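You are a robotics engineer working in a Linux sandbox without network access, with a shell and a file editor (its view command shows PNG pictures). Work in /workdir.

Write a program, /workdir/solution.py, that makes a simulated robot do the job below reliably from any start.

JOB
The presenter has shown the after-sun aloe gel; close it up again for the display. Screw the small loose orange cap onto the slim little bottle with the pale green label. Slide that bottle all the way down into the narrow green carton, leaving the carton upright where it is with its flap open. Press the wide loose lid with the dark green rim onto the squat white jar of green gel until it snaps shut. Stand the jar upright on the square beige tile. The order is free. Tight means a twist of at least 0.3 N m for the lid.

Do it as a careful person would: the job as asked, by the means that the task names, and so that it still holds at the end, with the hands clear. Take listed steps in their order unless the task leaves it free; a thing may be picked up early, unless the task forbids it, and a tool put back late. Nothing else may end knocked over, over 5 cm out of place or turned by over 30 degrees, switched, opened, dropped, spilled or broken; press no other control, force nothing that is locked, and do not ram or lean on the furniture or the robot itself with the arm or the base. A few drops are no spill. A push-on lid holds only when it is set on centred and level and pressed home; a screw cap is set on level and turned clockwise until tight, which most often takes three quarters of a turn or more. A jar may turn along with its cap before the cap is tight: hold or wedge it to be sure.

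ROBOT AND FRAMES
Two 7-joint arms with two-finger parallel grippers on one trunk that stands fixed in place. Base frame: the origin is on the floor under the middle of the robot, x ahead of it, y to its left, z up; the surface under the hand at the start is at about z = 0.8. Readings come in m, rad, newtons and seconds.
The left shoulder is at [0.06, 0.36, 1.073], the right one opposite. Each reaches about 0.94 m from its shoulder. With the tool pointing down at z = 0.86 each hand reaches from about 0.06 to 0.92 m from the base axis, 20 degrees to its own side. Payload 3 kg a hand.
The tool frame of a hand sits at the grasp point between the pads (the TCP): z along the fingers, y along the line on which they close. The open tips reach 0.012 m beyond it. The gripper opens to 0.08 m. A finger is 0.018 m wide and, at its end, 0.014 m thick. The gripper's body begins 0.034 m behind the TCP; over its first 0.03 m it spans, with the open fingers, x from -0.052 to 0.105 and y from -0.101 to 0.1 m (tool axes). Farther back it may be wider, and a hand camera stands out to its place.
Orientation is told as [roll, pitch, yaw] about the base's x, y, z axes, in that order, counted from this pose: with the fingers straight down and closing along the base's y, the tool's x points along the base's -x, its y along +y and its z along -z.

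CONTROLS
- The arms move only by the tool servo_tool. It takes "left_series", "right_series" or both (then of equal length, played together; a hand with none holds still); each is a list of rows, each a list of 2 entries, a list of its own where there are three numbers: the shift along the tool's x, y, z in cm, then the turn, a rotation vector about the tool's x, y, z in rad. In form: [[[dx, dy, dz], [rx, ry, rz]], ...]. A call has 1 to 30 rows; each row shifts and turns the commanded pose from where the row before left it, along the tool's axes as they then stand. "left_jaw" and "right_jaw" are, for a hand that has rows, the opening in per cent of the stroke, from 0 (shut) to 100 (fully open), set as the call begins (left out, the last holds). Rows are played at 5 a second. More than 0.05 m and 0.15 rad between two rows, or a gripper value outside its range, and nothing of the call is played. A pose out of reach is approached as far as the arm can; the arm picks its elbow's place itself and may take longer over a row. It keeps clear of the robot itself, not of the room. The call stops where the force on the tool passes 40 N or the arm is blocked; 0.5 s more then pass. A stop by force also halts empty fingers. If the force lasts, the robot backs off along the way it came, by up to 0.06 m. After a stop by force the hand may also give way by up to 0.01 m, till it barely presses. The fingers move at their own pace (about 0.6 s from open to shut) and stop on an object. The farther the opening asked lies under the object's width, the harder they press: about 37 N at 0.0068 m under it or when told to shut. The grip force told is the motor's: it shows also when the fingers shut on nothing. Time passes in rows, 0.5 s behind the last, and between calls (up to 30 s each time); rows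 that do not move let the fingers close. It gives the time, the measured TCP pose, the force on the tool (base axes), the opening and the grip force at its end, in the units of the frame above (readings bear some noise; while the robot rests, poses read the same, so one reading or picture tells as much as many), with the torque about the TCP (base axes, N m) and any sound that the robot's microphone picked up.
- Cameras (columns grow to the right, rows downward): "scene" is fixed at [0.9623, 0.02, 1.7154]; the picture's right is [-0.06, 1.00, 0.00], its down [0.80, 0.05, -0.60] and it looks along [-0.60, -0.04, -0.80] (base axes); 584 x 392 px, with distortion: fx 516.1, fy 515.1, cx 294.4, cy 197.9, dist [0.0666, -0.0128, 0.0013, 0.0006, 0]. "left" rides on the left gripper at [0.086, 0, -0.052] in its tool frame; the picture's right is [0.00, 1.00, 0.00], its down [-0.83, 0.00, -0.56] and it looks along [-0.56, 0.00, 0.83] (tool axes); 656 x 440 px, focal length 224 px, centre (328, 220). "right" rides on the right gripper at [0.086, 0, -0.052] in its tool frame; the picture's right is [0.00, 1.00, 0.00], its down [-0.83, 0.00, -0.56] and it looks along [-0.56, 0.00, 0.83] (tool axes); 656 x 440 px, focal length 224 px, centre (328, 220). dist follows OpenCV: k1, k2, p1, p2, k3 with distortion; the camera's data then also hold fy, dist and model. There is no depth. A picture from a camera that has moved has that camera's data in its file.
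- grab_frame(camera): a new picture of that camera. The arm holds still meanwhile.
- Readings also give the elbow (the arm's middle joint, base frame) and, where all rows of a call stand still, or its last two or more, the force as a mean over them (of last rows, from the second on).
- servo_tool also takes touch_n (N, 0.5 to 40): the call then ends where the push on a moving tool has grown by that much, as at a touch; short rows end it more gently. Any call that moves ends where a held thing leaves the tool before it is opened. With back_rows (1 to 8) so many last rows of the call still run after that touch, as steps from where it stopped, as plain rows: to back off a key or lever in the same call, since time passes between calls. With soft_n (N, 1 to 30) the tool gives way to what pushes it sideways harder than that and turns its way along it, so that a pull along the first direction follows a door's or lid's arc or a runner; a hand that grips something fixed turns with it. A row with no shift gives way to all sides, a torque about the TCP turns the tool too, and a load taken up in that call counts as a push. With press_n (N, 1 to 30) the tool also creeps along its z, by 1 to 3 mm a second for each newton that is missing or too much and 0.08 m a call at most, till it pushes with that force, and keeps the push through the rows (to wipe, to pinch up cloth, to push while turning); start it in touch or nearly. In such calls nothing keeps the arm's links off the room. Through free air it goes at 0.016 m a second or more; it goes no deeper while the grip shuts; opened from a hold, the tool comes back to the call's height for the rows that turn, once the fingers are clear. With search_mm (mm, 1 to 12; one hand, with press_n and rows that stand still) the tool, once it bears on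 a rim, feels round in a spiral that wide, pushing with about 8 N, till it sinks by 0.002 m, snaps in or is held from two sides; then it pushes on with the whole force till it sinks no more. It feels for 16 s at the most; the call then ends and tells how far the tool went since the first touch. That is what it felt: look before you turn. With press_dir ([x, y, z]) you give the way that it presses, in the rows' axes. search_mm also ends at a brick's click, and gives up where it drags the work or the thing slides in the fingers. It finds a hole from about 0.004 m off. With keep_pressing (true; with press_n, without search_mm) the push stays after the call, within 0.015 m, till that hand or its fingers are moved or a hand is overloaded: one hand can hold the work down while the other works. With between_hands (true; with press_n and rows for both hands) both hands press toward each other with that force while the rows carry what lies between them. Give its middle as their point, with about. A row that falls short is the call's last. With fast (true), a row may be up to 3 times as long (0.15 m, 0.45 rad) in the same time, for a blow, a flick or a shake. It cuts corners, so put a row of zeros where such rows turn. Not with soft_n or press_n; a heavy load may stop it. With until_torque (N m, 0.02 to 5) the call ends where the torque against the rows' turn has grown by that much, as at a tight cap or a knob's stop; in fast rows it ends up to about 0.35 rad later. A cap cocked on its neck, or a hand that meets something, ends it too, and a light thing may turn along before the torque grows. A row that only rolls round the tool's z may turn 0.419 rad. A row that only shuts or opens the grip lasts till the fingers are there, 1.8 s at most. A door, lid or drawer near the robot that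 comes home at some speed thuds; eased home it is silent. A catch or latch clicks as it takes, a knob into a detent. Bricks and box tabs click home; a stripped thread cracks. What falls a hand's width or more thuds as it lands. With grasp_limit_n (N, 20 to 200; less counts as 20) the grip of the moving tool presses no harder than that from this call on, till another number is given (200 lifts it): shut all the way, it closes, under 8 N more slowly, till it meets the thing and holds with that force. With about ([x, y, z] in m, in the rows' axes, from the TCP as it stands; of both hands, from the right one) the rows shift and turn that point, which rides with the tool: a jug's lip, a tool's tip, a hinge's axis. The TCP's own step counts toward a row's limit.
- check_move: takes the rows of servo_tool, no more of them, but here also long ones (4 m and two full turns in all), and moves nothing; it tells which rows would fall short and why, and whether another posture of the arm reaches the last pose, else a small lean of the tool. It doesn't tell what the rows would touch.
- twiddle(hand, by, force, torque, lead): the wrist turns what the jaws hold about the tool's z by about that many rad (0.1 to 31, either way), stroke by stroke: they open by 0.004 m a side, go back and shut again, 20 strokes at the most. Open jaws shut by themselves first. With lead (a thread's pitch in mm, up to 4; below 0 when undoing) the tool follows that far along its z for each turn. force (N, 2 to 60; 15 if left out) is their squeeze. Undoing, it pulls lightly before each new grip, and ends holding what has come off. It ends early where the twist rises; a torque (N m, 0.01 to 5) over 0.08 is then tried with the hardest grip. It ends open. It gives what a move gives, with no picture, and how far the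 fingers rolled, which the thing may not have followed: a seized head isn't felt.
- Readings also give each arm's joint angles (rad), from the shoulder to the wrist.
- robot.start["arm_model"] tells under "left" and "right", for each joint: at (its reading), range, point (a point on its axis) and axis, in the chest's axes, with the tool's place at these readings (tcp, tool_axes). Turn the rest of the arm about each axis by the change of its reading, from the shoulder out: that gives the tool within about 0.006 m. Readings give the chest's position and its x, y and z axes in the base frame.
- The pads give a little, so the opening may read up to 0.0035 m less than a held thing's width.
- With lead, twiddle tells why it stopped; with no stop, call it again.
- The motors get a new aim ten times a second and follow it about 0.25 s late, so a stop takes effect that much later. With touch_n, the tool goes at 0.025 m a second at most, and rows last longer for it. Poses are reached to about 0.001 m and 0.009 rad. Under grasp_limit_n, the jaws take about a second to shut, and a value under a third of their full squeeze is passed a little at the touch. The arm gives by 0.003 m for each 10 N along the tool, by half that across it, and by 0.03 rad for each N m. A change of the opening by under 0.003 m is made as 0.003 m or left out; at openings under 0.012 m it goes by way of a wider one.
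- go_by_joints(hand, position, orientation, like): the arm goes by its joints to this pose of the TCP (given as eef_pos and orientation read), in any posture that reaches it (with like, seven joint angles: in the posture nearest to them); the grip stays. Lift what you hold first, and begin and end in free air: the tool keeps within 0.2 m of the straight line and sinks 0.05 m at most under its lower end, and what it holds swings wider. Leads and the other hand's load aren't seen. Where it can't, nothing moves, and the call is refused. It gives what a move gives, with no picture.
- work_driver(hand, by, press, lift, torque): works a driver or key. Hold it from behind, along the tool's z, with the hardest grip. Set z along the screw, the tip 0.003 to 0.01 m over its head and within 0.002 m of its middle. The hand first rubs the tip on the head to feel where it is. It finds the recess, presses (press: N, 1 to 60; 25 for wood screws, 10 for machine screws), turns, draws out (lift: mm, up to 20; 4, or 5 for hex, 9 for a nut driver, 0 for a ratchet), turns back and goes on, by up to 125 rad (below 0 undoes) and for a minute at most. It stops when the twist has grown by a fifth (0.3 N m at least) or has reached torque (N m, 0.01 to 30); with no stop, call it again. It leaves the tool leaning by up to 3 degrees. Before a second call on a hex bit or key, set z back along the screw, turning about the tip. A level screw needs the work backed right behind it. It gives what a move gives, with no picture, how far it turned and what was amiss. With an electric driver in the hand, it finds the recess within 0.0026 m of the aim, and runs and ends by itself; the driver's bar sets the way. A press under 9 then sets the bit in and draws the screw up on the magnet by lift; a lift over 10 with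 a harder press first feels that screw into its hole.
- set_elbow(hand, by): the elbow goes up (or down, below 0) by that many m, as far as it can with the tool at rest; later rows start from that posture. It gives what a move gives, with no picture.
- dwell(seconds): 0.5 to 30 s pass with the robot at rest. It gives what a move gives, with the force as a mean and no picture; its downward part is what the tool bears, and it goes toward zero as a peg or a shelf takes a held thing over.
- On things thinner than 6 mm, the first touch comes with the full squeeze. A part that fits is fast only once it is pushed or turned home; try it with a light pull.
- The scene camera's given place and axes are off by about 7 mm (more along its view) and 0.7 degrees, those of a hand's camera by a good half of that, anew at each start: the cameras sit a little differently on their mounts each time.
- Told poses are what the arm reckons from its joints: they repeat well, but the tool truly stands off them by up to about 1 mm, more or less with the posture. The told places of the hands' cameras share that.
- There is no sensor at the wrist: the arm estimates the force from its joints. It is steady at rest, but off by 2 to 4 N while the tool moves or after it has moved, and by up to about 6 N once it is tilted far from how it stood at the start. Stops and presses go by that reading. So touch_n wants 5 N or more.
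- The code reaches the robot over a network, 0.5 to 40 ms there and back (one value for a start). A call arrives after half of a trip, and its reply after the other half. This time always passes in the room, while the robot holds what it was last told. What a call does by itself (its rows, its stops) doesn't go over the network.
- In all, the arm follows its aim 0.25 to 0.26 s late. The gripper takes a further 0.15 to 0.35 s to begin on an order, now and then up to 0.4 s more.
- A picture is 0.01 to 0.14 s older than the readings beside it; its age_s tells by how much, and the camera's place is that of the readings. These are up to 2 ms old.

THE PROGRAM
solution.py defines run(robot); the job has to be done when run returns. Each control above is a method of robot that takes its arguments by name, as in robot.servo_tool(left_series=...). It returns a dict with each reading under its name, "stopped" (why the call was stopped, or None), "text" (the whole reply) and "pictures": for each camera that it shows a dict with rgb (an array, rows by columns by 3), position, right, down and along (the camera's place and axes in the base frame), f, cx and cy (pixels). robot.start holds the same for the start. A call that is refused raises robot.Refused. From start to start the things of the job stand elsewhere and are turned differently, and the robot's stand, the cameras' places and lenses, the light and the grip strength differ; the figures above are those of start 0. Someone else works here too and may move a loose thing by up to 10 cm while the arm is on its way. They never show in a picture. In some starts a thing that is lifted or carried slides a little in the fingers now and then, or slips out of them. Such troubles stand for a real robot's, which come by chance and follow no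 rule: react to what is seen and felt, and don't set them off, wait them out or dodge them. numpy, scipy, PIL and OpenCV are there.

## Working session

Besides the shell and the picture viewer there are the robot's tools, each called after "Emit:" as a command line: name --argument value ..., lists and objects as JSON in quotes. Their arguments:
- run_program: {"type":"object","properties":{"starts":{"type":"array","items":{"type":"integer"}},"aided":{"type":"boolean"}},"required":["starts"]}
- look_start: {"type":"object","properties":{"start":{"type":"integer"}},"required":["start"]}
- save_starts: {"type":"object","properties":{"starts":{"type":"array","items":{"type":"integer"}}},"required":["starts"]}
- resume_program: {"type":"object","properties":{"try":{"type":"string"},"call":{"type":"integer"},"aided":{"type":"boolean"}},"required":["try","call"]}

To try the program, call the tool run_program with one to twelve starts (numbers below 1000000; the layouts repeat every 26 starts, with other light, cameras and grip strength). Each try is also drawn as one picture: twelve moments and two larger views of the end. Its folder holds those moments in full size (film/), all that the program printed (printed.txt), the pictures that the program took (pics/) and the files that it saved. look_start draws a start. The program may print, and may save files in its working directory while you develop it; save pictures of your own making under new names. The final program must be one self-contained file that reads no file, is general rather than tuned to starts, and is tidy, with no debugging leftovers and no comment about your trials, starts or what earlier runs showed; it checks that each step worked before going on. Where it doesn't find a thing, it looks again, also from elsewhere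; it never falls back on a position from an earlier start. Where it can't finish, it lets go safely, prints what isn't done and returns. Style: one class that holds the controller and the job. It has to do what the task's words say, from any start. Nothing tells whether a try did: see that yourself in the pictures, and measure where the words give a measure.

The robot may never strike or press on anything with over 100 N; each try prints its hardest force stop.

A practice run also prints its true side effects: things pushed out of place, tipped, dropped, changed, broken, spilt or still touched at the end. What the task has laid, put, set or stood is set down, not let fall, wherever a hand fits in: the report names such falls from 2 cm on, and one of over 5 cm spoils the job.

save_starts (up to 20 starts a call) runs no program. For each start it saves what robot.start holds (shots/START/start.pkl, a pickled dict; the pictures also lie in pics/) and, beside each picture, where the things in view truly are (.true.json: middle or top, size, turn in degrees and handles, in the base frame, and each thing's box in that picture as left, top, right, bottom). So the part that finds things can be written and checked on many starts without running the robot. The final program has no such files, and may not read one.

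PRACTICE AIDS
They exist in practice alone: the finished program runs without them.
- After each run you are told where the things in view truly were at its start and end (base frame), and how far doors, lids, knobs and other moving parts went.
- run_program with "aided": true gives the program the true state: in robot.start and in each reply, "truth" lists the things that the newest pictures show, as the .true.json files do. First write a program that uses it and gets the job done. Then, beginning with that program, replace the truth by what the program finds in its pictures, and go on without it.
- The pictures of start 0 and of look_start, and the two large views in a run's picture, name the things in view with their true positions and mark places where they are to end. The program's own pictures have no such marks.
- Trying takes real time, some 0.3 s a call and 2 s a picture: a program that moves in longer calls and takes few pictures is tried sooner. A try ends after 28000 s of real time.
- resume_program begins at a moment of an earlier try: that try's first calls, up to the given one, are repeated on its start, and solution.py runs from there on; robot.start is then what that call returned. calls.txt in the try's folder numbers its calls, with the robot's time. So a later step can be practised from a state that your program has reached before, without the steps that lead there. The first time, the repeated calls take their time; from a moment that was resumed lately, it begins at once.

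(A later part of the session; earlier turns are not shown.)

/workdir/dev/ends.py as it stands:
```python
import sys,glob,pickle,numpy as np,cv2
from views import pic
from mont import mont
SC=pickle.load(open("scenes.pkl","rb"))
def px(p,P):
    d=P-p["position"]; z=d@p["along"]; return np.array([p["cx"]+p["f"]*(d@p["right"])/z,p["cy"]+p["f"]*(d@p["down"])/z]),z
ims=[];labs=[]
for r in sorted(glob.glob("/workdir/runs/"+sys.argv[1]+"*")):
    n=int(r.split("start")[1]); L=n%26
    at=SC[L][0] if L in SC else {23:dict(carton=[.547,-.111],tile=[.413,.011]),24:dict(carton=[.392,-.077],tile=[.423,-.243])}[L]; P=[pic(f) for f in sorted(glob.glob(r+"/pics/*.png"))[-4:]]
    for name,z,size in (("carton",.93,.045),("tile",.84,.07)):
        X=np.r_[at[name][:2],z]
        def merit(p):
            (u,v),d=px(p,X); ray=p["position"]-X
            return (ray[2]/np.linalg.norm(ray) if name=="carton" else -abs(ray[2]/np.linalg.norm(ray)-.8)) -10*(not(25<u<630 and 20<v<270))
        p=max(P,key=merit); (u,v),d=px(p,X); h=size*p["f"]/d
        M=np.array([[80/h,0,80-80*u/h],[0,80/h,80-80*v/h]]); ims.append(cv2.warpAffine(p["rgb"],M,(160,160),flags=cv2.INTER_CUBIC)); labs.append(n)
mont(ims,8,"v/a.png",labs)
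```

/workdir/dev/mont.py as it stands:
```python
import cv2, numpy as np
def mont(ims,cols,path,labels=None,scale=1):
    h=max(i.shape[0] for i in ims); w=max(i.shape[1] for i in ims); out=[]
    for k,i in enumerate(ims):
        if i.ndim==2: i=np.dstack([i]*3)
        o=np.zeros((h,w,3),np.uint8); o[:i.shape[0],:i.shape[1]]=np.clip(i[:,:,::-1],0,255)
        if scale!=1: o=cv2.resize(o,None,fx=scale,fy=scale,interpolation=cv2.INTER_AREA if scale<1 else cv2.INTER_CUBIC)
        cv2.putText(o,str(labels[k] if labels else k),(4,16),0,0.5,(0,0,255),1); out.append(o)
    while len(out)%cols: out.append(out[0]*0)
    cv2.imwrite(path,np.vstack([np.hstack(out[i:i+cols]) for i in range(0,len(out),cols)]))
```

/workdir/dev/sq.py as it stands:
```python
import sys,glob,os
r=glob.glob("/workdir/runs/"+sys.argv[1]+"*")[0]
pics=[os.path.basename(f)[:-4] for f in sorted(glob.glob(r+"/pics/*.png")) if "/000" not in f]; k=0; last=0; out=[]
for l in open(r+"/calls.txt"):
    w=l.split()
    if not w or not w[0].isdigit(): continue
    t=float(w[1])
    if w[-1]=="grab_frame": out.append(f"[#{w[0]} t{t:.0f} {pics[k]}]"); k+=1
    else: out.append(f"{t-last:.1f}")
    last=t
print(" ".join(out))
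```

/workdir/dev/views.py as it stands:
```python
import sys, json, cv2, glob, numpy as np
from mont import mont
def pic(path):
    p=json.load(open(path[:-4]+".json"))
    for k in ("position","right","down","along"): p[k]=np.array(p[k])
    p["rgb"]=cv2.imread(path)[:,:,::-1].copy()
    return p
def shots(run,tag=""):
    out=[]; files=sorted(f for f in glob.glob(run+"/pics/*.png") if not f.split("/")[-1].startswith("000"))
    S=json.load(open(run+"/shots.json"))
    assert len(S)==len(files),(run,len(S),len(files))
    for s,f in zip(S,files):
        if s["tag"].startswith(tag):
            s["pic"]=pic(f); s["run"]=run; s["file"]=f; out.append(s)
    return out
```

Emit:
run_program --starts '[3088,3089,3090,3091,3092,3093,3094,3095,3096,3097,3098,3099]'

```text
start 3088: the program ran to its end; ended at 217 s after 138 calls; force stops 0; side effects: none; picture: runs/049_start3088/film.png
truly, at the start (base frame, m): aloe gel bottle middle [0.342, 0.391, 0.861], turned -175.0 degrees; gel carton top [0.526, 0.121, 0.802], turned -148.0 degrees; aloe gel jar middle [0.403, 0.224, 0.825], turned -100.0 degrees; swatch tile middle [0.528, -0.107, 0.806], turned -85.0 degrees; gel carton tuck flap middle [0.556, 0.072, 0.95], turned to 19.5 degrees (shut 0.0, open 80.0); gel carton lid middle [0.547, 0.087, 0.94], turned to 170.0 degrees (shut 0.0, open 170.0); gel carton middle [0.526, 0.121, 0.868], turned -148.0 degrees; lid middle [0.6, 0.01, 0.805], turned -90.0 degrees; lid middle [0.43, 0.33, 0.808], turned -90.0 degrees; pink shuttlecock middle [0.718, -0.066, 0.821], turned -41.0 degrees; blue shuttlecock middle [0.705, -0.168, 0.821], turned 25.0 degrees; face mask sachet middle [0.762, 0.135, 0.804]
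truly, at the end (base frame, m): aloe gel bottle middle [0.526, 0.121, 0.863], turned -10.0 degrees; gel carton top [0.526, 0.121, 0.802], turned -148.0 degrees; aloe gel jar middle [0.526, -0.108, 0.837], turned -170.0 degrees; swatch tile middle [0.528, -0.107, 0.806], turned -85.0 degrees; water mist bottle trigger middle [0.53, -0.569, 0.98], turned to -0.0 degrees (shut 0.0, open 20.0); water mist bottle middle [0.53, -0.6, 0.912], turned -90.0 degrees; makeup brush middle [0.37, -0.53, 0.816], turned -70.0 degrees
truly, parts that move: gel carton tuck flap turns from 0 (shut) to 80 (open) degrees: 19.5 at the start, 19.5 to 19.5 on the way, 19.5 at the end; gel carton lid turns from 0 (shut) to 170 (open) degrees: 170 at the start, 170 to 170 on the way, 170 at the end; body mask box lid turns from 0 (shut) to 170 (open) degrees: -0 at the start, -0 to -0 on the way, -0 at the end; water mist bottle trigger turns from 0 (shut) to 20 (open) degrees: -0 at the start, -0 to -0 on the way, -0 at the end; face mask box lid turns from 0 (shut) to 170 (open) degrees: -0 at the start, -0 to -0 on the way, -0 at the end

start 3089: the program ran to its end; ended at 197 s after 121 calls; force stops 0; side effects: none; picture: runs/049_start3089/film.png
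truly, at the start (base frame, m): aloe gel bottle middle [0.475, 0.329, 0.861], turned -43.0 degrees; gel carton top [0.36, -0.119, 0.802], turned 56.0 degrees; aloe gel jar middle [0.393, 0.058, 0.825], turned 143.0 degrees; swatch tile middle [0.394, -0.346, 0.806], turned 138.0 degrees; gel carton lid middle [0.326, -0.097, 0.94], turned to 170.0 degrees (shut 0.0, open 170.0); lid middle [0.43, 0.23, 0.808], turned -90.0 degrees; gel carton middle [0.36, -0.119, 0.868], turned 56.0 degrees; lid middle [0.6, -0.09, 0.805], turned -90.0 degrees; pink shuttlecock middle [0.718, -0.166, 0.821], turned -41.0 degrees; blue shuttlecock middle [0.705, -0.268, 0.821], turned 25.0 degrees; face mask sachet middle [0.762, 0.035, 0.804]; face mask sachet middle [0.798, -0.04, 0.807]; face mask sachet middle [0.8, -0.04, 0.802]; face mask sachet middle [0.77, 0.152, 0.802]; blue badminton racket middle [0.811, 0.284, 0.814], turned 110.0 degrees; face mask box lid middle [0.954, -0.105, 1.005], turned to -0.0 degrees (shut 0.0, open 170.0)
truly, at the end (base frame, m): gel carton top [0.36, -0.119, 0.802], turned 56.0 degrees; aloe gel jar middle [0.393, -0.347, 0.837], turned 115.0 degrees; swatch tile middle [0.394, -0.346, 0.806], turned 138.0 degrees; water mist bottle trigger middle [0.53, -0.669, 0.98], turned to -0.0 degrees (shut 0.0, open 20.0); water mist bottle middle [0.53, -0.7, 0.912], turned -90.0 degrees; lid middle [0.393, -0.347, 0.86], turned -103.0 degrees; makeup brush middle [0.37, -0.63, 0.816], turned -70.0 degrees
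truly, parts that move: gel carton lid turns from 0 (shut) to 170 (open) degrees: 170 at the start, 170 to 170 on the way, 170 at the end; face mask box lid turns from 0 (shut) to 170 (open) degrees: -0 at the start, -0 to -0 on the way, -0 at the end; gel carton tuck flap turns from 0 (shut) to 80 (open) degrees: 19.5 at the start, 19.5 to 19.7 on the way, 19.7 at the end; water mist bottle trigger turns from 0 (shut) to 20 (open) degrees: -0 at the start, -0 to -0 on the way, -0 at the end; body mask box lid turns from 0 (shut) to 170 (open) degrees: -0 at the start, -0 to -0 on the way, -0 at the end

start 3090: the program ran to its end; ended at 219 s after 141 calls; force stops 0; side effects: none; picture: runs/049_start3090/film.png
truly, at the start (base frame, m): aloe gel bottle middle [0.526, 0.077, 0.861], turned -53.0 degrees; gel carton top [0.433, 0.073, 0.802], turned -166.0 degrees; aloe gel jar middle [0.543, 0.182, 0.825], turned 93.0 degrees; swatch tile middle [0.522, -0.346, 0.806], turned -21.0 degrees; lid middle [0.48, 0.28, 0.808], turned -90.0 degrees; gel carton tuck flap middle [0.447, 0.017, 0.95], turned to 19.5 degrees (shut 0.0, open 80.0); gel carton lid middle [0.443, 0.034, 0.94], turned to 170.0 degrees (shut 0.0, open 170.0); gel carton middle [0.433, 0.073, 0.868], turned -166.0 degrees; lid middle [0.65, -0.04, 0.805], turned -90.0 degrees; blue shuttlecock middle [0.755, -0.218, 0.821], turned 25.0 degrees; pink shuttlecock middle [0.768, -0.116, 0.821], turned -41.0 degrees; face mask box lid middle [1.004, -0.055, 1.005], turned to -0.0 degrees (shut 0.0, open 170.0); diving mask middle [0.817, -0.386, 0.85], turned -90.0 degrees; face mask sachet middle [0.848, 0.01, 0.807]; face mask sachet middle [0.85, 0.01, 0.802]
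truly, at the end (base frame, m): aloe gel bottle middle [0.434, 0.073, 0.863], turned 146.0 degrees; gel carton top [0.433, 0.073, 0.802], turned -166.0 degrees; aloe gel jar middle [0.522, -0.35, 0.837], turned 26.0 degrees; swatch tile middle [0.522, -0.346, 0.806], turned -21.0 degrees; water mist bottle trigger middle [0.58, -0.619, 0.98], turned to -0.0 degrees (shut 0.0, open 20.0); makeup brush middle [0.42, -0.58, 0.816], turned -70.0 degrees; water mist bottle middle [0.58, -0.65, 0.912], turned -90.0 degrees; lid middle [0.522, -0.35, 0.86], turned -107.0 degrees
truly, parts that move: gel carton tuck flap turns from 0 (shut) to 80 (open) degrees: 19.5 at the start, 19.5 to 19.7 on the way, 19.7 at the end; gel carton lid turns from 0 (shut) to 170 (open) degrees: 170 at the start, 170 to 170 on the way, 170 at the end; face mask box lid turns from 0 (shut) to 170 (open) degrees: -0 at the start, -0 to -0 on the way, -0 at the end; water mist bottle trigger turns from 0 (shut) to 20 (open) degrees: -0 at the start, -0 to -0 on the way, -0 at the end; body mask box lid turns from 0 (shut) to 170 (open) degrees: -0 at the start, -0 to -0 on the way, -0 at the end

start 3091: the program ran to its end; ended at 192 s after 117 calls; force stops 0; side effects: none; picture: runs/049_start3091/film.png
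truly, at the start (base frame, m): aloe gel bottle middle [0.587, 0.379, 0.861], turned 61.0 degrees; gel carton top [0.547, -0.111, 0.802], turned -85.0 degrees; aloe gel jar middle [0.5, 0.322, 0.825], turned -79.0 degrees; swatch tile middle [0.413, 0.011, 0.806], turned -66.0 degrees; gel carton lid middle [0.587, -0.107, 0.94], turned to 170.0 degrees (shut 0.0, open 170.0); gel carton tuck flap middle [0.604, -0.105, 0.95], turned to 19.5 degrees (shut 0.0, open 80.0); gel carton middle [0.547, -0.111, 0.868], turned -85.0 degrees; lid middle [0.43, 0.33, 0.808], turned -90.0 degrees; lid middle [0.6, 0.01, 0.805], turned -90.0 degrees; pink shuttlecock middle [0.718, -0.066, 0.821], turned -41.0 degrees; blue shuttlecock middle [0.705, -0.168, 0.821], turned 25.0 degrees; blue badminton racket middle [0.811, 0.384, 0.814], turned 110.0 degrees
truly, at the end (base frame, m): gel carton top [0.547, -0.111, 0.802], turned -85.0 degrees; aloe gel jar middle [0.411, 0.01, 0.837], turned -119.0 degrees; swatch tile middle [0.413, 0.011, 0.806], turned -66.0 degrees; water mist bottle trigger middle [0.53, -0.569, 0.98], turned to -0.0 degrees (shut 0.0, open 20.0); water mist bottle middle [0.53, -0.6, 0.912], turned -90.0 degrees; makeup brush middle [0.37, -0.53, 0.816], turned -70.0 degrees
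truly, parts that move: gel carton lid turns from 0 (shut) to 170 (open) degrees: 170 at the start, 170 to 170 on the way, 170 at the end; gel carton tuck flap turns from 0 (shut) to 80 (open) degrees: 19.5 at the start, 19.5 to 19.5 on the way, 19.5 at the end; body mask box lid turns from 0 (shut) to 170 (open) degrees: -0 at the start, -0 to -0 on the way, -0 at the end; water mist bottle trigger turns from 0 (shut) to 20 (open) degrees: -0 at the start, -0 to -0 on the way, -0 at the end; face mask box lid turns from 0 (shut) to 170 (open) degrees: -0 at the start, -0 to -0 on the way, -0 at the end

start 3092: the program ran to its end; ended at 190 s after 121 calls; force stops 0; side effects: none; picture: runs/049_start3092/film.png
truly, at the start (base frame, m): aloe gel bottle middle [0.532, 0.089, 0.861], turned 80.0 degrees; gel carton top [0.392, -0.077, 0.802], turned -150.0 degrees; aloe gel jar middle [0.41, 0.115, 0.825], turned -121.0 degrees; swatch tile middle [0.423, -0.243, 0.806], turned 41.0 degrees; gel carton tuck flap middle [0.421, -0.127, 0.95], turned to 19.5 degrees (shut 0.0, open 80.0); gel carton lid middle [0.412, -0.112, 0.94], turned to 170.0 degrees (shut 0.0, open 170.0); gel carton middle [0.392, -0.077, 0.868], turned -150.0 degrees; blue shuttlecock middle [0.705, -0.218, 0.821], turned 25.0 degrees; lid middle [0.6, -0.04, 0.805], turned -90.0 degrees; pink shuttlecock middle [0.718, -0.116, 0.821], turned -41.0 degrees; lid middle [0.43, 0.28, 0.808], turned -90.0 degrees; diving mask middle [0.767, -0.386, 0.85], turned -90.0 degrees; blue badminton racket middle [0.811, 0.334, 0.814], turned 110.0 degrees; face mask sachet middle [0.77, 0.202, 0.802]; snorkel middle [0.786, -0.396, 0.824], turned -90.0 degrees; water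 mist bottle trigger middle [0.53, -0.619, 0.98], turned to -0.0 degrees (shut 0.0, open 20.0)
truly, at the end (base frame, m): aloe gel bottle middle [0.394, -0.078, 0.863], turned -93.0 degrees; gel carton top [0.392, -0.077, 0.802], turned -150.0 degrees; aloe gel jar middle [0.427, -0.243, 0.837], turned -137.0 degrees; swatch tile middle [0.423, -0.243, 0.806], turned 41.0 degrees; water mist bottle trigger middle [0.53, -0.619, 0.98], turned to -0.0 degrees (shut 0.0, open 20.0); water mist bottle middle [0.53, -0.65, 0.912], turned -90.0 degrees; makeup brush middle [0.37, -0.58, 0.816], turned -70.0 degrees
truly, parts that move: gel carton tuck flap turns from 0 (shut) to 80 (open) degrees: 19.5 at the start, 19.5 to 19.5 on the way, 19.5 at the end; gel carton lid turns from 0 (shut) to 170 (open) degrees: 170 at the start, 170 to 170 on the way, 170 at the end; water mist bottle trigger turns from 0 (shut) to 20 (open) degrees: -0 at the start, -0 to -0 on the way, -0 at the end; body mask box lid turns from 0 (shut) to 170 (open) degrees: -0 at the start, -0 to -0 on the way, -0 at the end; face mask box lid turns from 0 (shut) to 170 (open) degrees: -0 at the start, -0 to -0 on the way, -0 at the end

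start 3093: the program ran to its end; ended at 1008 s after 401 calls; force stops 0; side effects: gel box tipped; gel box was pushed out of place; picture: runs/049_start3093/film.png
truly, at the start (base frame, m): aloe gel bottle middle [0.34, 0.153, 0.861], turned 55.0 degrees; gel carton top [0.389, 0.089, 0.802], turned 119.0 degrees; aloe gel jar middle [0.451, -0.002, 0.825], turned -89.0 degrees; swatch tile middle [0.453, -0.274, 0.806], turned -49.0 degrees; gel carton tuck flap middle [0.338, 0.061, 0.95], turned to 19.5 degrees (shut 0.0, open 80.0); gel carton lid middle [0.354, 0.07, 0.94], turned to 170.0 degrees (shut 0.0, open 170.0); lid middle [0.55, -0.04, 0.805], turned -90.0 degrees; gel carton middle [0.389, 0.089, 0.868], turned 119.0 degrees; pink shuttlecock middle [0.668, -0.116, 0.821], turned -41.0 degrees; blue shuttlecock middle [0.655, -0.218, 0.821], turned 25.0 degrees; lid middle [0.38, 0.28, 0.808], turned -90.0 degrees; face mask sachet middle [0.748, 0.01, 0.807]; face mask sachet middle [0.75, 0.01, 0.802]; face mask sachet middle [0.712, 0.085, 0.804]; face mask sachet middle [0.72, 0.202, 0.802]; face mask box lid middle [0.904, -0.055, 1.005], turned to -0.0 degrees (shut 0.0, open 170.0)
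truly, at the end (base frame, m): aloe gel bottle middle [0.401, 0.143, 0.815], turned 59.0 degrees; gel carton top [0.362, 0.076, 0.82], turned 112.0 degrees; aloe gel jar middle [0.453, -0.276, 0.837], turned -130.0 degrees; swatch tile middle [0.453, -0.274, 0.806], turned -49.0 degrees; water mist bottle trigger middle [0.48, -0.619, 0.98], turned to -0.0 degrees (shut 0.0, open 20.0); water mist bottle middle [0.48, -0.65, 0.912], turned -90.0 degrees; makeup brush middle [0.32, -0.58, 0.816], turned -70.0 degrees
truly, parts that move: gel carton tuck flap turns from 0 (shut) to 80 (open) degrees: 19.5 at the start, 19.5 to 19.8 on the way, 19.8 at the end; gel carton lid turns from 0 (shut) to 170 (open) degrees: 170 at the start, 169.8 to 170 on the way, 169.8 at the end; face mask box lid turns from 0 (shut) to 170 (open) degrees: -0 at the start, -0 to -0 on the way, -0 at the end; body mask box lid turns from 0 (shut) to 170 (open) degrees: -0 at the start, -0 to -0 on the way, -0 at the end; water mist bottle trigger turns from 0 (shut) to 20 (open) degrees: -0 at the start, -0 to -0 on the way, -0 at the end
Setback: the capped bottle slipped out of the left hand
Setback: the carton is not to be seen
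Setback: the carton is not to be seen
Setback: the carton is not to be seen
Setback: the carton is not to be seen
Setback: the carton is not to be seen
Setback: the carton is not to be seen
Setback: the carton is not to be seen
Setback: the carton is not to be seen
Setback: the carton is not to be seen
Not done: the bottle is not capped and boxed where the carton stood

start 3094: the program ran to its end; ended at 319 s after 198 calls; force stops 0; side effects: none; picture: runs/049_start3094/film.png
truly, at the start (base frame, m): aloe gel bottle middle [0.443, 0.331, 0.861], turned -92.0 degrees; gel carton top [0.515, -0.185, 0.802], turned -111.0 degrees; aloe gel jar middle [0.54, 0.054, 0.825], turned -62.0 degrees; swatch tile middle [0.542, -0.335, 0.806], turned 140.0 degrees; gel carton tuck flap middle [0.569, -0.206, 0.95], turned to 19.5 degrees (shut 0.0, open 80.0); gel carton lid middle [0.552, -0.2, 0.94], turned to 170.0 degrees (shut 0.0, open 170.0); gel carton middle [0.515, -0.185, 0.868], turned -111.0 degrees; lid middle [0.43, 0.28, 0.808], turned -90.0 degrees; lid middle [0.6, -0.04, 0.805], turned -90.0 degrees; blue shuttlecock middle [0.705, -0.218, 0.821], turned 25.0 degrees; pink shuttlecock middle [0.718, -0.116, 0.821], turned -41.0 degrees; face mask sachet middle [0.77, 0.202, 0.802]; blue badminton racket middle [0.811, 0.334, 0.814], turned 110.0 degrees
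truly, at the end (base frame, m): gel carton top [0.515, -0.185, 0.802], turned -111.0 degrees; aloe gel jar middle [0.544, -0.335, 0.837], turned -100.0 degrees; swatch tile middle [0.542, -0.335, 0.806], turned 140.0 degrees; water mist bottle trigger middle [0.53, -0.619, 0.98], turned to -0.0 degrees (shut 0.0, open 20.0); water mist bottle middle [0.53, -0.65, 0.912], turned -90.0 degrees; makeup brush middle [0.37, -0.58, 0.816], turned -70.0 degrees
truly, parts that move: gel carton tuck flap turns from 0 (shut) to 80 (open) degrees: 19.5 at the start, 19.5 to 19.6 on the way, 19.6 at the end; gel carton lid turns from 0 (shut) to 170 (open) degrees: 170 at the start, 170 to 170 on the way, 170 at the end; water mist bottle trigger turns from 0 (shut) to 20 (open) degrees: -0 at the start, -0 to -0 on the way, -0 at the end; face mask box lid turns from 0 (shut) to 170 (open) degrees: -0 at the start, -0 to -0 on the way, -0 at the end
Setback: the capped bottle slipped out of the left hand

start 3095: the program ran to its end; ended at 214 s after 135 calls; force stops 0; side effects: none; picture: runs/049_start3095/film.png
truly, at the start (base frame, m): aloe gel bottle middle [0.438, 0.263, 0.861], turned 27.0 degrees; gel carton top [0.527, 0.11, 0.802], turned -2.0 degrees; aloe gel jar middle [0.568, 0.254, 0.825], turned 178.0 degrees; swatch tile middle [0.452, -0.205, 0.806], turned -11.0 degrees; gel carton tuck flap middle [0.529, 0.168, 0.95], turned to 19.5 degrees (shut 0.0, open 80.0); gel carton lid middle [0.529, 0.15, 0.94], turned to 170.0 degrees (shut 0.0, open 170.0); gel carton middle [0.527, 0.11, 0.868], turned -2.0 degrees; lid middle [0.48, 0.33, 0.808], turned -90.0 degrees; lid middle [0.65, 0.01, 0.805], turned -90.0 degrees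; blue shuttlecock middle [0.755, -0.168, 0.821], turned 25.0 degrees; pink shuttlecock middle [0.768, -0.066, 0.821], turned -41.0 degrees
truly, at the end (base frame, m): aloe gel bottle middle [0.528, 0.111, 0.863], turned -150.0 degrees; gel carton top [0.527, 0.11, 0.802], turned -2.0 degrees; aloe gel jar middle [0.452, -0.206, 0.837], turned -145.0 degrees; swatch tile middle [0.452, -0.205, 0.806], turned -12.0 degrees; water mist bottle trigger middle [0.58, -0.569, 0.98], turned to -0.0 degrees (shut 0.0, open 20.0); makeup brush middle [0.42, -0.53, 0.816], turned -70.0 degrees; water mist bottle middle [0.58, -0.6, 0.912], turned -90.0 degrees
truly, parts that move: gel carton tuck flap turns from 0 (shut) to 80 (open) degrees: 19.5 at the start, 19.5 to 19.5 on the way, 19.5 at the end; gel carton lid turns from 0 (shut) to 170 (open) degrees: 170 at the start, 170 to 170 on the way, 170 at the end; water mist bottle trigger turns from 0 (shut) to 20 (open) degrees: -0 at the start, -0 to -0 on the way, -0 at the end; face mask box lid turns from 0 (shut) to 170 (open) degrees: -0 at the start, -0 to -0 on the way, -0 at the end

start 3096: the program ran to its end; ended at 442 s after 262 calls; force stops 0; side effects: none; picture: runs/049_start3096/film.png
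truly, at the start (base frame, m): aloe gel bottle middle [0.348, -0.008, 0.861], turned -176.0 degrees; gel carton top [0.395, 0.246, 0.802], turned -26.0 degrees; aloe gel jar middle [0.526, 0.191, 0.825], turned 179.0 degrees; swatch tile middle [0.4, -0.232, 0.806], turned 174.0 degrees; gel carton tuck flap middle [0.42, 0.298, 0.95], turned to 19.5 degrees (shut 0.0, open 80.0); gel carton lid middle [0.413, 0.282, 0.94], turned to 170.0 degrees (shut 0.0, open 170.0); gel carton middle [0.395, 0.246, 0.868], turned -26.0 degrees; lid middle [0.43, 0.33, 0.808], turned -90.0 degrees; face mask box lid middle [0.954, -0.005, 1.005], turned to -0.0 degrees (shut 0.0, open 170.0); pink shuttlecock middle [0.718, -0.066, 0.821], turned -41.0 degrees; blue shuttlecock middle [0.705, -0.168, 0.821], turned 25.0 degrees; lid middle [0.6, 0.01, 0.805], turned -90.0 degrees; diving mask middle [0.767, -0.336, 0.85], turned -90.0 degrees; face mask box middle [0.954, -0.005, 0.902], turned -89.0 degrees; face mask sachet middle [0.798, 0.06, 0.807]; face mask sachet middle [0.8, 0.06, 0.802]
truly, at the end (base frame, m): gel carton top [0.395, 0.246, 0.802], turned -26.0 degrees; aloe gel jar middle [0.403, -0.23, 0.837], turned 150.0 degrees; swatch tile middle [0.4, -0.232, 0.806], turned 174.0 degrees; water mist bottle trigger middle [0.53, -0.569, 0.98], turned to -0.0 degrees (shut 0.0, open 20.0); gel carton tuck flap middle [0.42, 0.298, 0.95], turned to 19.5 degrees (shut 0.0, open 80.0); water mist bottle middle [0.53, -0.6, 0.912], turned -90.0 degrees; gel carton lid middle [0.413, 0.282, 0.94], turned to 170.0 degrees (shut 0.0, open 170.0); makeup brush middle [0.37, -0.53, 0.816], turned -70.0 degrees; lid middle [0.395, 0.244, 0.919], turned 125.0 degrees
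truly, parts that move: gel carton tuck flap turns from 0 (shut) to 80 (open) degrees: 19.5 at the start, 19.5 to 19.5 on the way, 19.5 at the end; gel carton lid turns from 0 (shut) to 170 (open) degrees: 170 at the start, 170 to 170 on the way, 170 at the end; face mask box lid turns from 0 (shut) to 170 (open) degrees: -0 at the start, -0 to -0 on the way, -0 at the end; body mask box lid turns from 0 (shut) to 170 (open) degrees: -0 at the start, -0 to -0 on the way, -0 at the end; water mist bottle trigger turns from 0 (shut) to 20 (open) degrees: -0 at the start, -0 to -0 on the way, -0 at the end
Setback: the capped bottle slipped out of the left hand
Setback: the capped bottle slipped out of the left hand

start 3097: the program ran to its end; ended at 197 s after 125 calls; force stops 0; side effects: none; picture: runs/049_start3097/film.png
truly, at the start (base frame, m): aloe gel bottle middle [0.499, 0.115, 0.861], turned -162.0 degrees; gel carton top [0.34, -0.241, 0.802], turned 134.0 degrees; aloe gel jar middle [0.432, 0.134, 0.825], turned 93.0 degrees; swatch tile middle [0.466, -0.046, 0.806], turned -178.0 degrees; blue shuttlecock middle [0.705, -0.218, 0.821], turned 25.0 degrees; pink shuttlecock middle [0.718, -0.116, 0.821], turned -41.0 degrees; lid middle [0.6, -0.04, 0.805], turned -90.0 degrees; lid middle [0.43, 0.28, 0.808], turned -90.0 degrees; gel carton lid middle [0.311, -0.269, 0.94], turned to 170.0 degrees (shut 0.0, open 170.0); gel carton middle [0.34, -0.241, 0.868], turned 134.0 degrees; gel carton tuck flap middle [0.299, -0.281, 0.95], turned to 19.5 degrees (shut 0.0, open 80.0); diving mask middle [0.767, -0.386, 0.85], turned -90.0 degrees; face mask sachet middle [0.798, 0.01, 0.807]; snorkel middle [0.786, -0.396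, 0.824], turned -90.0 degrees; face mask sachet middle [0.8, 0.01, 0.802]; face mask box lid middle [0.954, -0.055, 1.005], turned to -0.0 degrees (shut 0.0, open 170.0)
truly, at the end (base frame, m): gel carton top [0.34, -0.241, 0.802], turned 134.0 degrees; aloe gel jar middle [0.467, -0.047, 0.837], turned 77.0 degrees; swatch tile middle [0.466, -0.046, 0.806], turned -178.0 degrees; water mist bottle trigger middle [0.53, -0.619, 0.98], turned to -0.0 degrees (shut 0.0, open 20.0); gel carton tuck flap middle [0.299, -0.281, 0.95], turned to 19.5 degrees (shut 0.0, open 80.0); water mist bottle middle [0.53, -0.65, 0.912], turned -90.0 degrees; gel carton lid middle [0.311, -0.269, 0.94], turned to 170.0 degrees (shut 0.0, open 170.0); makeup brush middle [0.37, -0.58, 0.816], turned -70.0 degrees; lid middle [0.34, -0.241, 0.919], turned -60.0 degrees
truly, parts that move: gel carton lid turns from 0 (shut) to 170 (open) degrees: 170 at the start, 170 to 170 on the way, 170 at the end; gel carton tuck flap turns from 0 (shut) to 80 (open) degrees: 19.5 at the start, 19.5 to 19.5 on the way, 19.5 at the end; face mask box lid turns from 0 (shut) to 170 (open) degrees: -0 at the start, -0 to -0 on the way, -0 at the end; water mist bottle trigger turns from 0 (shut) to 20 (open) degrees: -0 at the start, -0 to -0 on the way, -0 at the end; body mask box lid turns from 0 (shut) to 170 (open) degrees: -0 at the start, -0 to -0 on the way, -0 at the end

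start 3098: the program ran to its end; ended at 342 s after 214 calls; force stops 0; side effects: none; picture: runs/049_start3098/film.png
truly, at the start (base frame, m): aloe gel bottle middle [0.512, 0.186, 0.861], turned 9.0 degrees; gel carton top [0.583, -0.171, 0.802], turned 152.0 degrees; aloe gel jar middle [0.646, -0.004, 0.825], turned -166.0 degrees; swatch tile middle [0.589, -0.365, 0.806], turned 58.0 degrees; gel carton tuck flap middle [0.556, -0.222, 0.95], turned to 19.5 degrees (shut 0.0, open 80.0); gel carton lid middle [0.564, -0.207, 0.94], turned to 170.0 degrees (shut 0.0, open 170.0); gel carton middle [0.583, -0.171, 0.868], turned 152.0 degrees; lid middle [0.8, -0.14, 0.805], turned -90.0 degrees; lid middle [0.63, 0.18, 0.808], turned -90.0 degrees; blue shuttlecock middle [0.904, -0.318, 0.821], turned 25.0 degrees; pink shuttlecock middle [0.918, -0.216, 0.821], turned -41.0 degrees
truly, at the end (base frame, m): gel carton top [0.583, -0.171, 0.802], turned 152.0 degrees; aloe gel jar middle [0.593, -0.365, 0.837], turned 150.0 degrees; swatch tile middle [0.589, -0.365, 0.806], turned 58.0 degrees
truly, parts that move: gel carton tuck flap turns from 0 (shut) to 80 (open) degrees: 19.5 at the start, 19.5 to 19.5 on the way, 19.5 at the end; gel carton lid turns from 0 (shut) to 170 (open) degrees: 170 at the start, 170 to 170 on the way, 170 at the end; water mist bottle trigger turns from 0 (shut) to 20 (open) degrees: -0 at the start, -0 to -0 on the way, -0 at the end
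Setback: the lid does not go over the rim

start 3099: the program ran to its end; ended at 195 s after 120 calls; force stops 0; side effects: none; picture: runs/049_start3099/film.png
truly, at the start (base frame, m): aloe gel bottle middle [0.518, 0.049, 0.861], turned 116.0 degrees; gel carton top [0.379, -0.056, 0.802], turned -178.0 degrees; aloe gel jar middle [0.626, 0.346, 0.825], turned -117.0 degrees; swatch tile middle [0.445, -0.227, 0.806], turned 40.0 degrees; gel carton tuck flap middle [0.381, -0.114, 0.95], turned to 19.5 degrees (shut 0.0, open 80.0); gel carton lid middle [0.38, -0.096, 0.94], turned to 170.0 degrees (shut 0.0, open 170.0); gel carton middle [0.379, -0.056, 0.868], turned -178.0 degrees; lid middle [0.48, 0.28, 0.808], turned -90.0 degrees; lid middle [0.65, -0.04, 0.805], turned -90.0 degrees; blue shuttlecock middle [0.755, -0.218, 0.821], turned 25.0 degrees; pink shuttlecock middle [0.768, -0.116, 0.821], turned -41.0 degrees; face mask sachet middle [0.82, 0.202, 0.802]; blue badminton racket middle [0.861, 0.334, 0.814], turned 110.0 degrees; diving mask middle [0.817, -0.386, 0.85], turned -90.0 degrees
truly, at the end (base frame, m): aloe gel bottle middle [0.379, -0.056, 0.863], turned 1.0 degrees; gel carton top [0.379, -0.056, 0.802], turned -178.0 degrees; aloe gel jar middle [0.444, -0.228, 0.837], turned -162.0 degrees; swatch tile middle [0.445, -0.227, 0.806], turned 40.0 degrees; water mist bottle trigger middle [0.58, -0.619, 0.98], turned to -0.0 degrees (shut 0.0, open 20.0); makeup brush middle [0.42, -0.58, 0.816], turned -70.0 degrees; water mist bottle middle [0.58, -0.65, 0.912], turned -90.0 degrees
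truly, parts that move: gel carton tuck flap turns from 0 (shut) to 80 (open) degrees: 19.5 at the start, 19.5 to 19.5 on the way, 19.5 at the end; gel carton lid turns from 0 (shut) to 170 (open) degrees: 170 at the start, 170 to 170 on the way, 170 at the end; water mist bottle trigger turns from 0 (shut) to 20 (open) degrees: -0 at the start, -0 to -0 on the way, -0 at the end; face mask box lid turns from 0 (shut) to 170 (open) degrees: -0 at the start, -0 to -0 on the way, -0 at the end
```

```bash
cd /workdir/dev; python sq.py 049_start3093 | cut -c1-1100; python sq.py 049_start3094 | cut -c1-1500;  python sq.py 049_start3096 | cut -c1-2100; python sq.py 049_start3098 | cut -c1-1800; python ends.py 049
```

```text
3.0 2.3 0.7 2.2 [#5 t8 006_left] 2.2 [#7 t10 009_left] 3.2 0.7 2.2 [#11 t16 014_right] 2.1 [#13 t19 016_right] 3.0 3.0 3.2 [#17 t28 022_left] 1.5 [#19 t29 024_left] 1.8 1.5 1.6 1.1 0.9 [#25 t36 031_left] 3.4 3.9 1.3 1.4 1.3 0.9 0.8 1.5 [#34 t51 043_left] 2.0 [#36 t53 045_left] 1.8 1.5 1.6 1.1 0.9 [#42 t60 052_left] 4.6 [#44 t64 055_left] 1.5 1.9 0.7 6.6 2.7 1.5 [#51 t79 063_left] [#52 t79 064_left] 7.2 [#54 t87 067_left] 1.5 0.7 5.2 0.7 1.3 1.3 1.7 1.0 0.9 0.9 0.9 0.9 1.0 0.9 0.9 0.9 1.0 0.7 1.2 1.4 1.1 0.7 1.6 1.5 1.7 5.1 2.5 2.7 1.5 2.9 [#85 t133 105_left] 2.6 [#87 t136 107_left] 3.1 0.7 2.1 [#91 t141 112_right] 1.9 [#93 t143 114_right] 3.0 8.5 2.9 [#97 t158 120_left] 3.0 0.7 3.7 [#101 t165 125_right] 3.7 10.7 3.3 [#105 t183 130_left] 3.4 1.5 2.5 [#109 t190 135_right] 2.6 15.4 3.5 [#113 t212 140_right] 1.8 [#115 t214 142_right] 1.4 1.5 1.8 1.1 0.9 [#121 t220 149_right] 1.8 [#123 t222 151_right] 1.5 1.5 0.9 0.9 0.8 1.2 1.4 0.9 0.7 1.8 1.8 2.6 [#136 t238 165_right] 1.9 3.9 1.2 1.6 0.9 0.9 1.3 3.3 1.5 2.1 [#147 t257 177_left] 1.8 [#149 t258 180_left] 3.2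 0.7 2.8 [#153 t265 184_right] 
2.7 2.2 0.7 2.9 [#5 t8 006_left] 2.6 [#7 t11 009_left] 3.8 0.7 2.2 [#11 t18 014_right] 2.1 [#13 t20 016_right] 3.8 3.8 2.2 [#17 t30 022_left] 1.7 [#19 t32 024_left] 1.6 1.5 1.2 1.1 0.9 [#25 t38 031_left] 2.2 3.8 1.2 1.4 1.2 0.9 0.7 1.5 [#34 t51 042_left] 2.2 [#36 t53 044_left] 1.7 1.6 1.1 1.1 1.0 [#42 t60 051_left] 4.1 [#44 t64 054_left] 1.6 1.8 0.7 6.6 2.7 1.6 [#51 t79 062_left] [#52 t79 063_left] 6.8 [#54 t86 066_left] 1.2 1.5 5.2 1.5 1.4 1.5 0.9 1.0 0.9 1.0 0.9 0.9 1.0 0.9 0.9 1.0 0.7 1.3 1.5 1.1 0.7 1.2 1.5 1.7 5.0 1.6 3.3 1.4 2.1 [#84 t130 103_left] 1.9 [#86 t132 105_left] 3.0 0.8 2.1 [#90 t138 110_right] 1.9 [#92 t140 112_right] 3.1 7.0 5.0 [#96 t155 117_right] 1.8 [#98 t157 119_right] 2.5 1.5 1.5 1.1 1.0 [#104 t165 126_right] 2.5 [#106 t167 128_right] 1.5 [#108 t169 131_right] 1.7 1.6 1.0 0.9 0.9 0.8 1.2 1.4 1.1 0.7 1.7 1.7 6.0 [#122 t189 147_right] 1.9 4.0 1.3 1.5 1.1 1.0 1.3 2.1 1.6 3.7 0.8 [#134 t210 160_left] 1.8 [#136 t212 163_left] 1.4 1.6 1.6 1.3 0.9 [#142 t218 169_left] [#143 t218 170_left] 7.4 2.5 4.1 1.2 1.5 1.2 0.9 1.3 4.0 1.1 2.9 [#155 t247 184_left] 2.6 [#157 t249 186_left] 3.7 0.8 2.1 [#161 t256 191_right] 1.9 [#163 t258 193_right] 3.1 1.8 7.7 3.4 [#168 t274 199_left] 1.3 [#170 t275 201_left] 1.4 1.6 1.3 1.1 1.0 [#176 t282 207_left] [#177 t282 208_left] 2.8 [#179 t284 210_left] 2.0 5.3 1.3 1.3 1.2 1.1 4.4 1.5 2.3 [#189 t305 222_left] 2.0 [#191 t307 224_left] 3.8 0.7 2.2 [#195 t314 228_right] 1.9 [#197 t316 230_right] 3.1
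4.0 1.9 0.7 2.9 [#5 t10 006_left] 2.3 [#7 t12 009_left] 3.9 1.5 2.1 [#11 t19 014_right] 2.2 [#13 t22 016_right] 3.2 5.8 4.3 [#17 t35 022_left] 2.5 [#19 t37 025_left] 1.8 1.7 1.6 1.2 1.0 [#25 t45 032_left] 3.0 4.0 1.3 1.4 1.1 1.0 0.7 3.5 [#34 t61 044_left] 1.9 [#36 t63 046_left] 1.9 1.5 1.7 1.1 0.9 [#42 t70 053_left] 5.7 [#44 t76 056_left] 1.5 1.2 1.0 1.1 0.9 1.8 0.8 6.5 2.7 1.5 [#55 t95 069_left] [#56 t95 070_left] 7.0 1.3 [#59 t103 074_left] 1.1 0.7 5.0 1.5 1.3 1.5 1.0 0.9 1.0 1.0 0.9 0.9 1.0 0.9 0.9 1.0 0.7 2.1 1.4 1.2 0.7 1.1 1.6 1.7 4.9 1.3 3.1 1.9 1.4 2.9 [#90 t150 111_left] 2.6 [#92 t152 113_left] 3.8 0.7 2.1 [#96 t159 118_right] 1.8 [#98 t161 120_right] 3.0 6.0 4.0 [#102 t174 125_right] 1.7 [#104 t175 127_right] 1.4 1.6 1.6 1.2 0.9 [#110 t182 134_right] 2.7 [#112 t185 136_right] 1.3 1.7 1.0 0.9 0.9 0.7 1.3 1.3 1.0 0.7 1.6 1.8 3.9 [#126 t203 152_right] 1.6 4.1 1.2 1.6 0.9 0.9 1.4 3.1 2.1 5.0 [#137 t225 164_left] 1.8 [#139 t227 167_left] 1.3 1.5 1.3 1.2 0.9 [#145 t233 173_left] [#146 t233 174_left] 2.6 4.2 1.3 1.3 1.6 0.9 1.5 4.3 1.4 2.1 [#157 t254 187_left] 1.8 [#159 t256 189_left] 3.1 1.5 2.9 [#163 t264 193_right] 2.6 [#165 t266 195_right] 3.8 2.5 6.9 4.1 [#170 t284 201_left] 1.6 [#172 t285 204_left] 2.0 1.6 1.6 1.1 1.0 [#178 t292 210_left] [#179 t293 211_left] 3.6 1.3 3.2 1.5 2.1 [#185 t304 218_left] 1.9 [#187 t306 220_left] 3.0 0.8 2.9 [#191 t313 224_right] 1.9 [#193 t315 226_right] 3.8 6.8 3.4 [#197 t329 231_left] 1.8 [#199 t331 233_left] 1.5 1.6 1.6 1.1 1.0 [#205 t338 240_left] [#206 t338 241_left] 7.9 2.1 3.9 1.3 1.4 1.2 0.9 1.3 4.0 1.1 2.9 [#218 t366 254_left] 2.0 [#220 t368 256_left] 3.8 1.5 2.3 0.7 [#225 t376 262_right] 1.8 [#227 t378 264_right] 3.8 7.5 3.9 [#231 t393 269_left] 1.3 [#233 t395 271_left] 1.3 1.6 1.6 1.1 1.0 [#239 t401 277_left] [#240 t401 278_left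] 3.4 [#242 t405 280_left] 1.9 5.5 1.2 1.5 1.1 1.2 2.3 1.3 2.9 [#252 t424 291_left] 2.5 [#254 t426 293_left] 3.8 1.5 2.9 1.5 [#259 t436 298_right] 1.8 [#261 t438 301_right] 3.8
1.3 3.5 2.5 0.7 2.9 [#6 t11 007_left] 3.1 [#8 t14 010_left] 3.8 1.5 2.1 [#12 t22 015_right] 2.3 [#14 t24 017_right] 3.2 4.1 3.0 [#18 t34 023_left] 2.2 [#20 t36 025_left] 1.7 1.5 1.6 1.2 0.9 [#26 t44 032_left] 5.3 [#28 t49 035_left] 1.4 2.0 0.8 6.5 2.8 1.5 [#35 t64 043_left] [#36 t64 044_left] 7.2 0.9 [#39 t72 048_left] 1.3 0.7 5.7 2.3 1.4 1.4 0.9 0.9 1.0 0.9 1.0 0.9 0.9 1.0 0.9 1.0 0.8 1.2 1.5 1.2 0.7 1.6 1.6 2.5 5.0 2.7 [#66 t113 081_left] 2.2 5.3 1.2 1.4 1.2 1.3 4.9 5.6 4.5 [#76 t141 094_right] 1.8 [#78 t143 096_right] 1.4 1.6 1.4 1.1 1.0 [#84 t149 103_right] 2.5 4.1 1.3 1.5 1.1 0.9 0.8 2.3 [#93 t164 113_right] 1.7 [#95 t165 116_right] 1.3 1.5 1.6 1.2 0.9 [#101 t172 122_right] 3.4 [#103 t175 125_right] 1.3 1.4 1.2 1.2 1.3 1.4 1.2 1.2 1.2 1.5 1.2 1.3 1.2 1.4 1.2 1.3 1.1 1.2 1.2 1.2 1.2 1.5 1.2 1.4 1.2 1.4 1.2 1.2 1.4 1.2 1.2 1.2 1.2 1.5 1.1 1.4 1.1 1.4 1.2 1.4 1.7 [#145 t228 171_right] 3.5 4.3 2.0 1.4 1.2 0.9 1.5 4.0 2.3 2.1 [#156 t251 184_left] 1.8 [#158 t253 186_left] 3.0 0.7 2.2 [#162 t259 190_right] 2.0 [#164 t261 193_right] 3.8 7.1 4.7 [#168 t276 198_right] 1.7 [#170 t278 200_right] 1.6 1.5 1.6 1.2 0.9 [#176 t285 206_right] 2.4 [#178 t288 208_right] 1.2 1.6 1.1 1.7 0.9 0.9 1.0 0.7 1.2 1.6 1.1 0.7 1.6 1.7 5.6 [#194 t310 226_right] 2.1 4.4 1.2 1.3 0.9 0.9 1.4 3.5 0.8 2.1 [#205 t329 238_left] 1.8 [#207 t331 240_left] 3.2 0.7 2.2 [#211 t337 244_right] 1.8 [#213 t338 246_right] 3.1
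```

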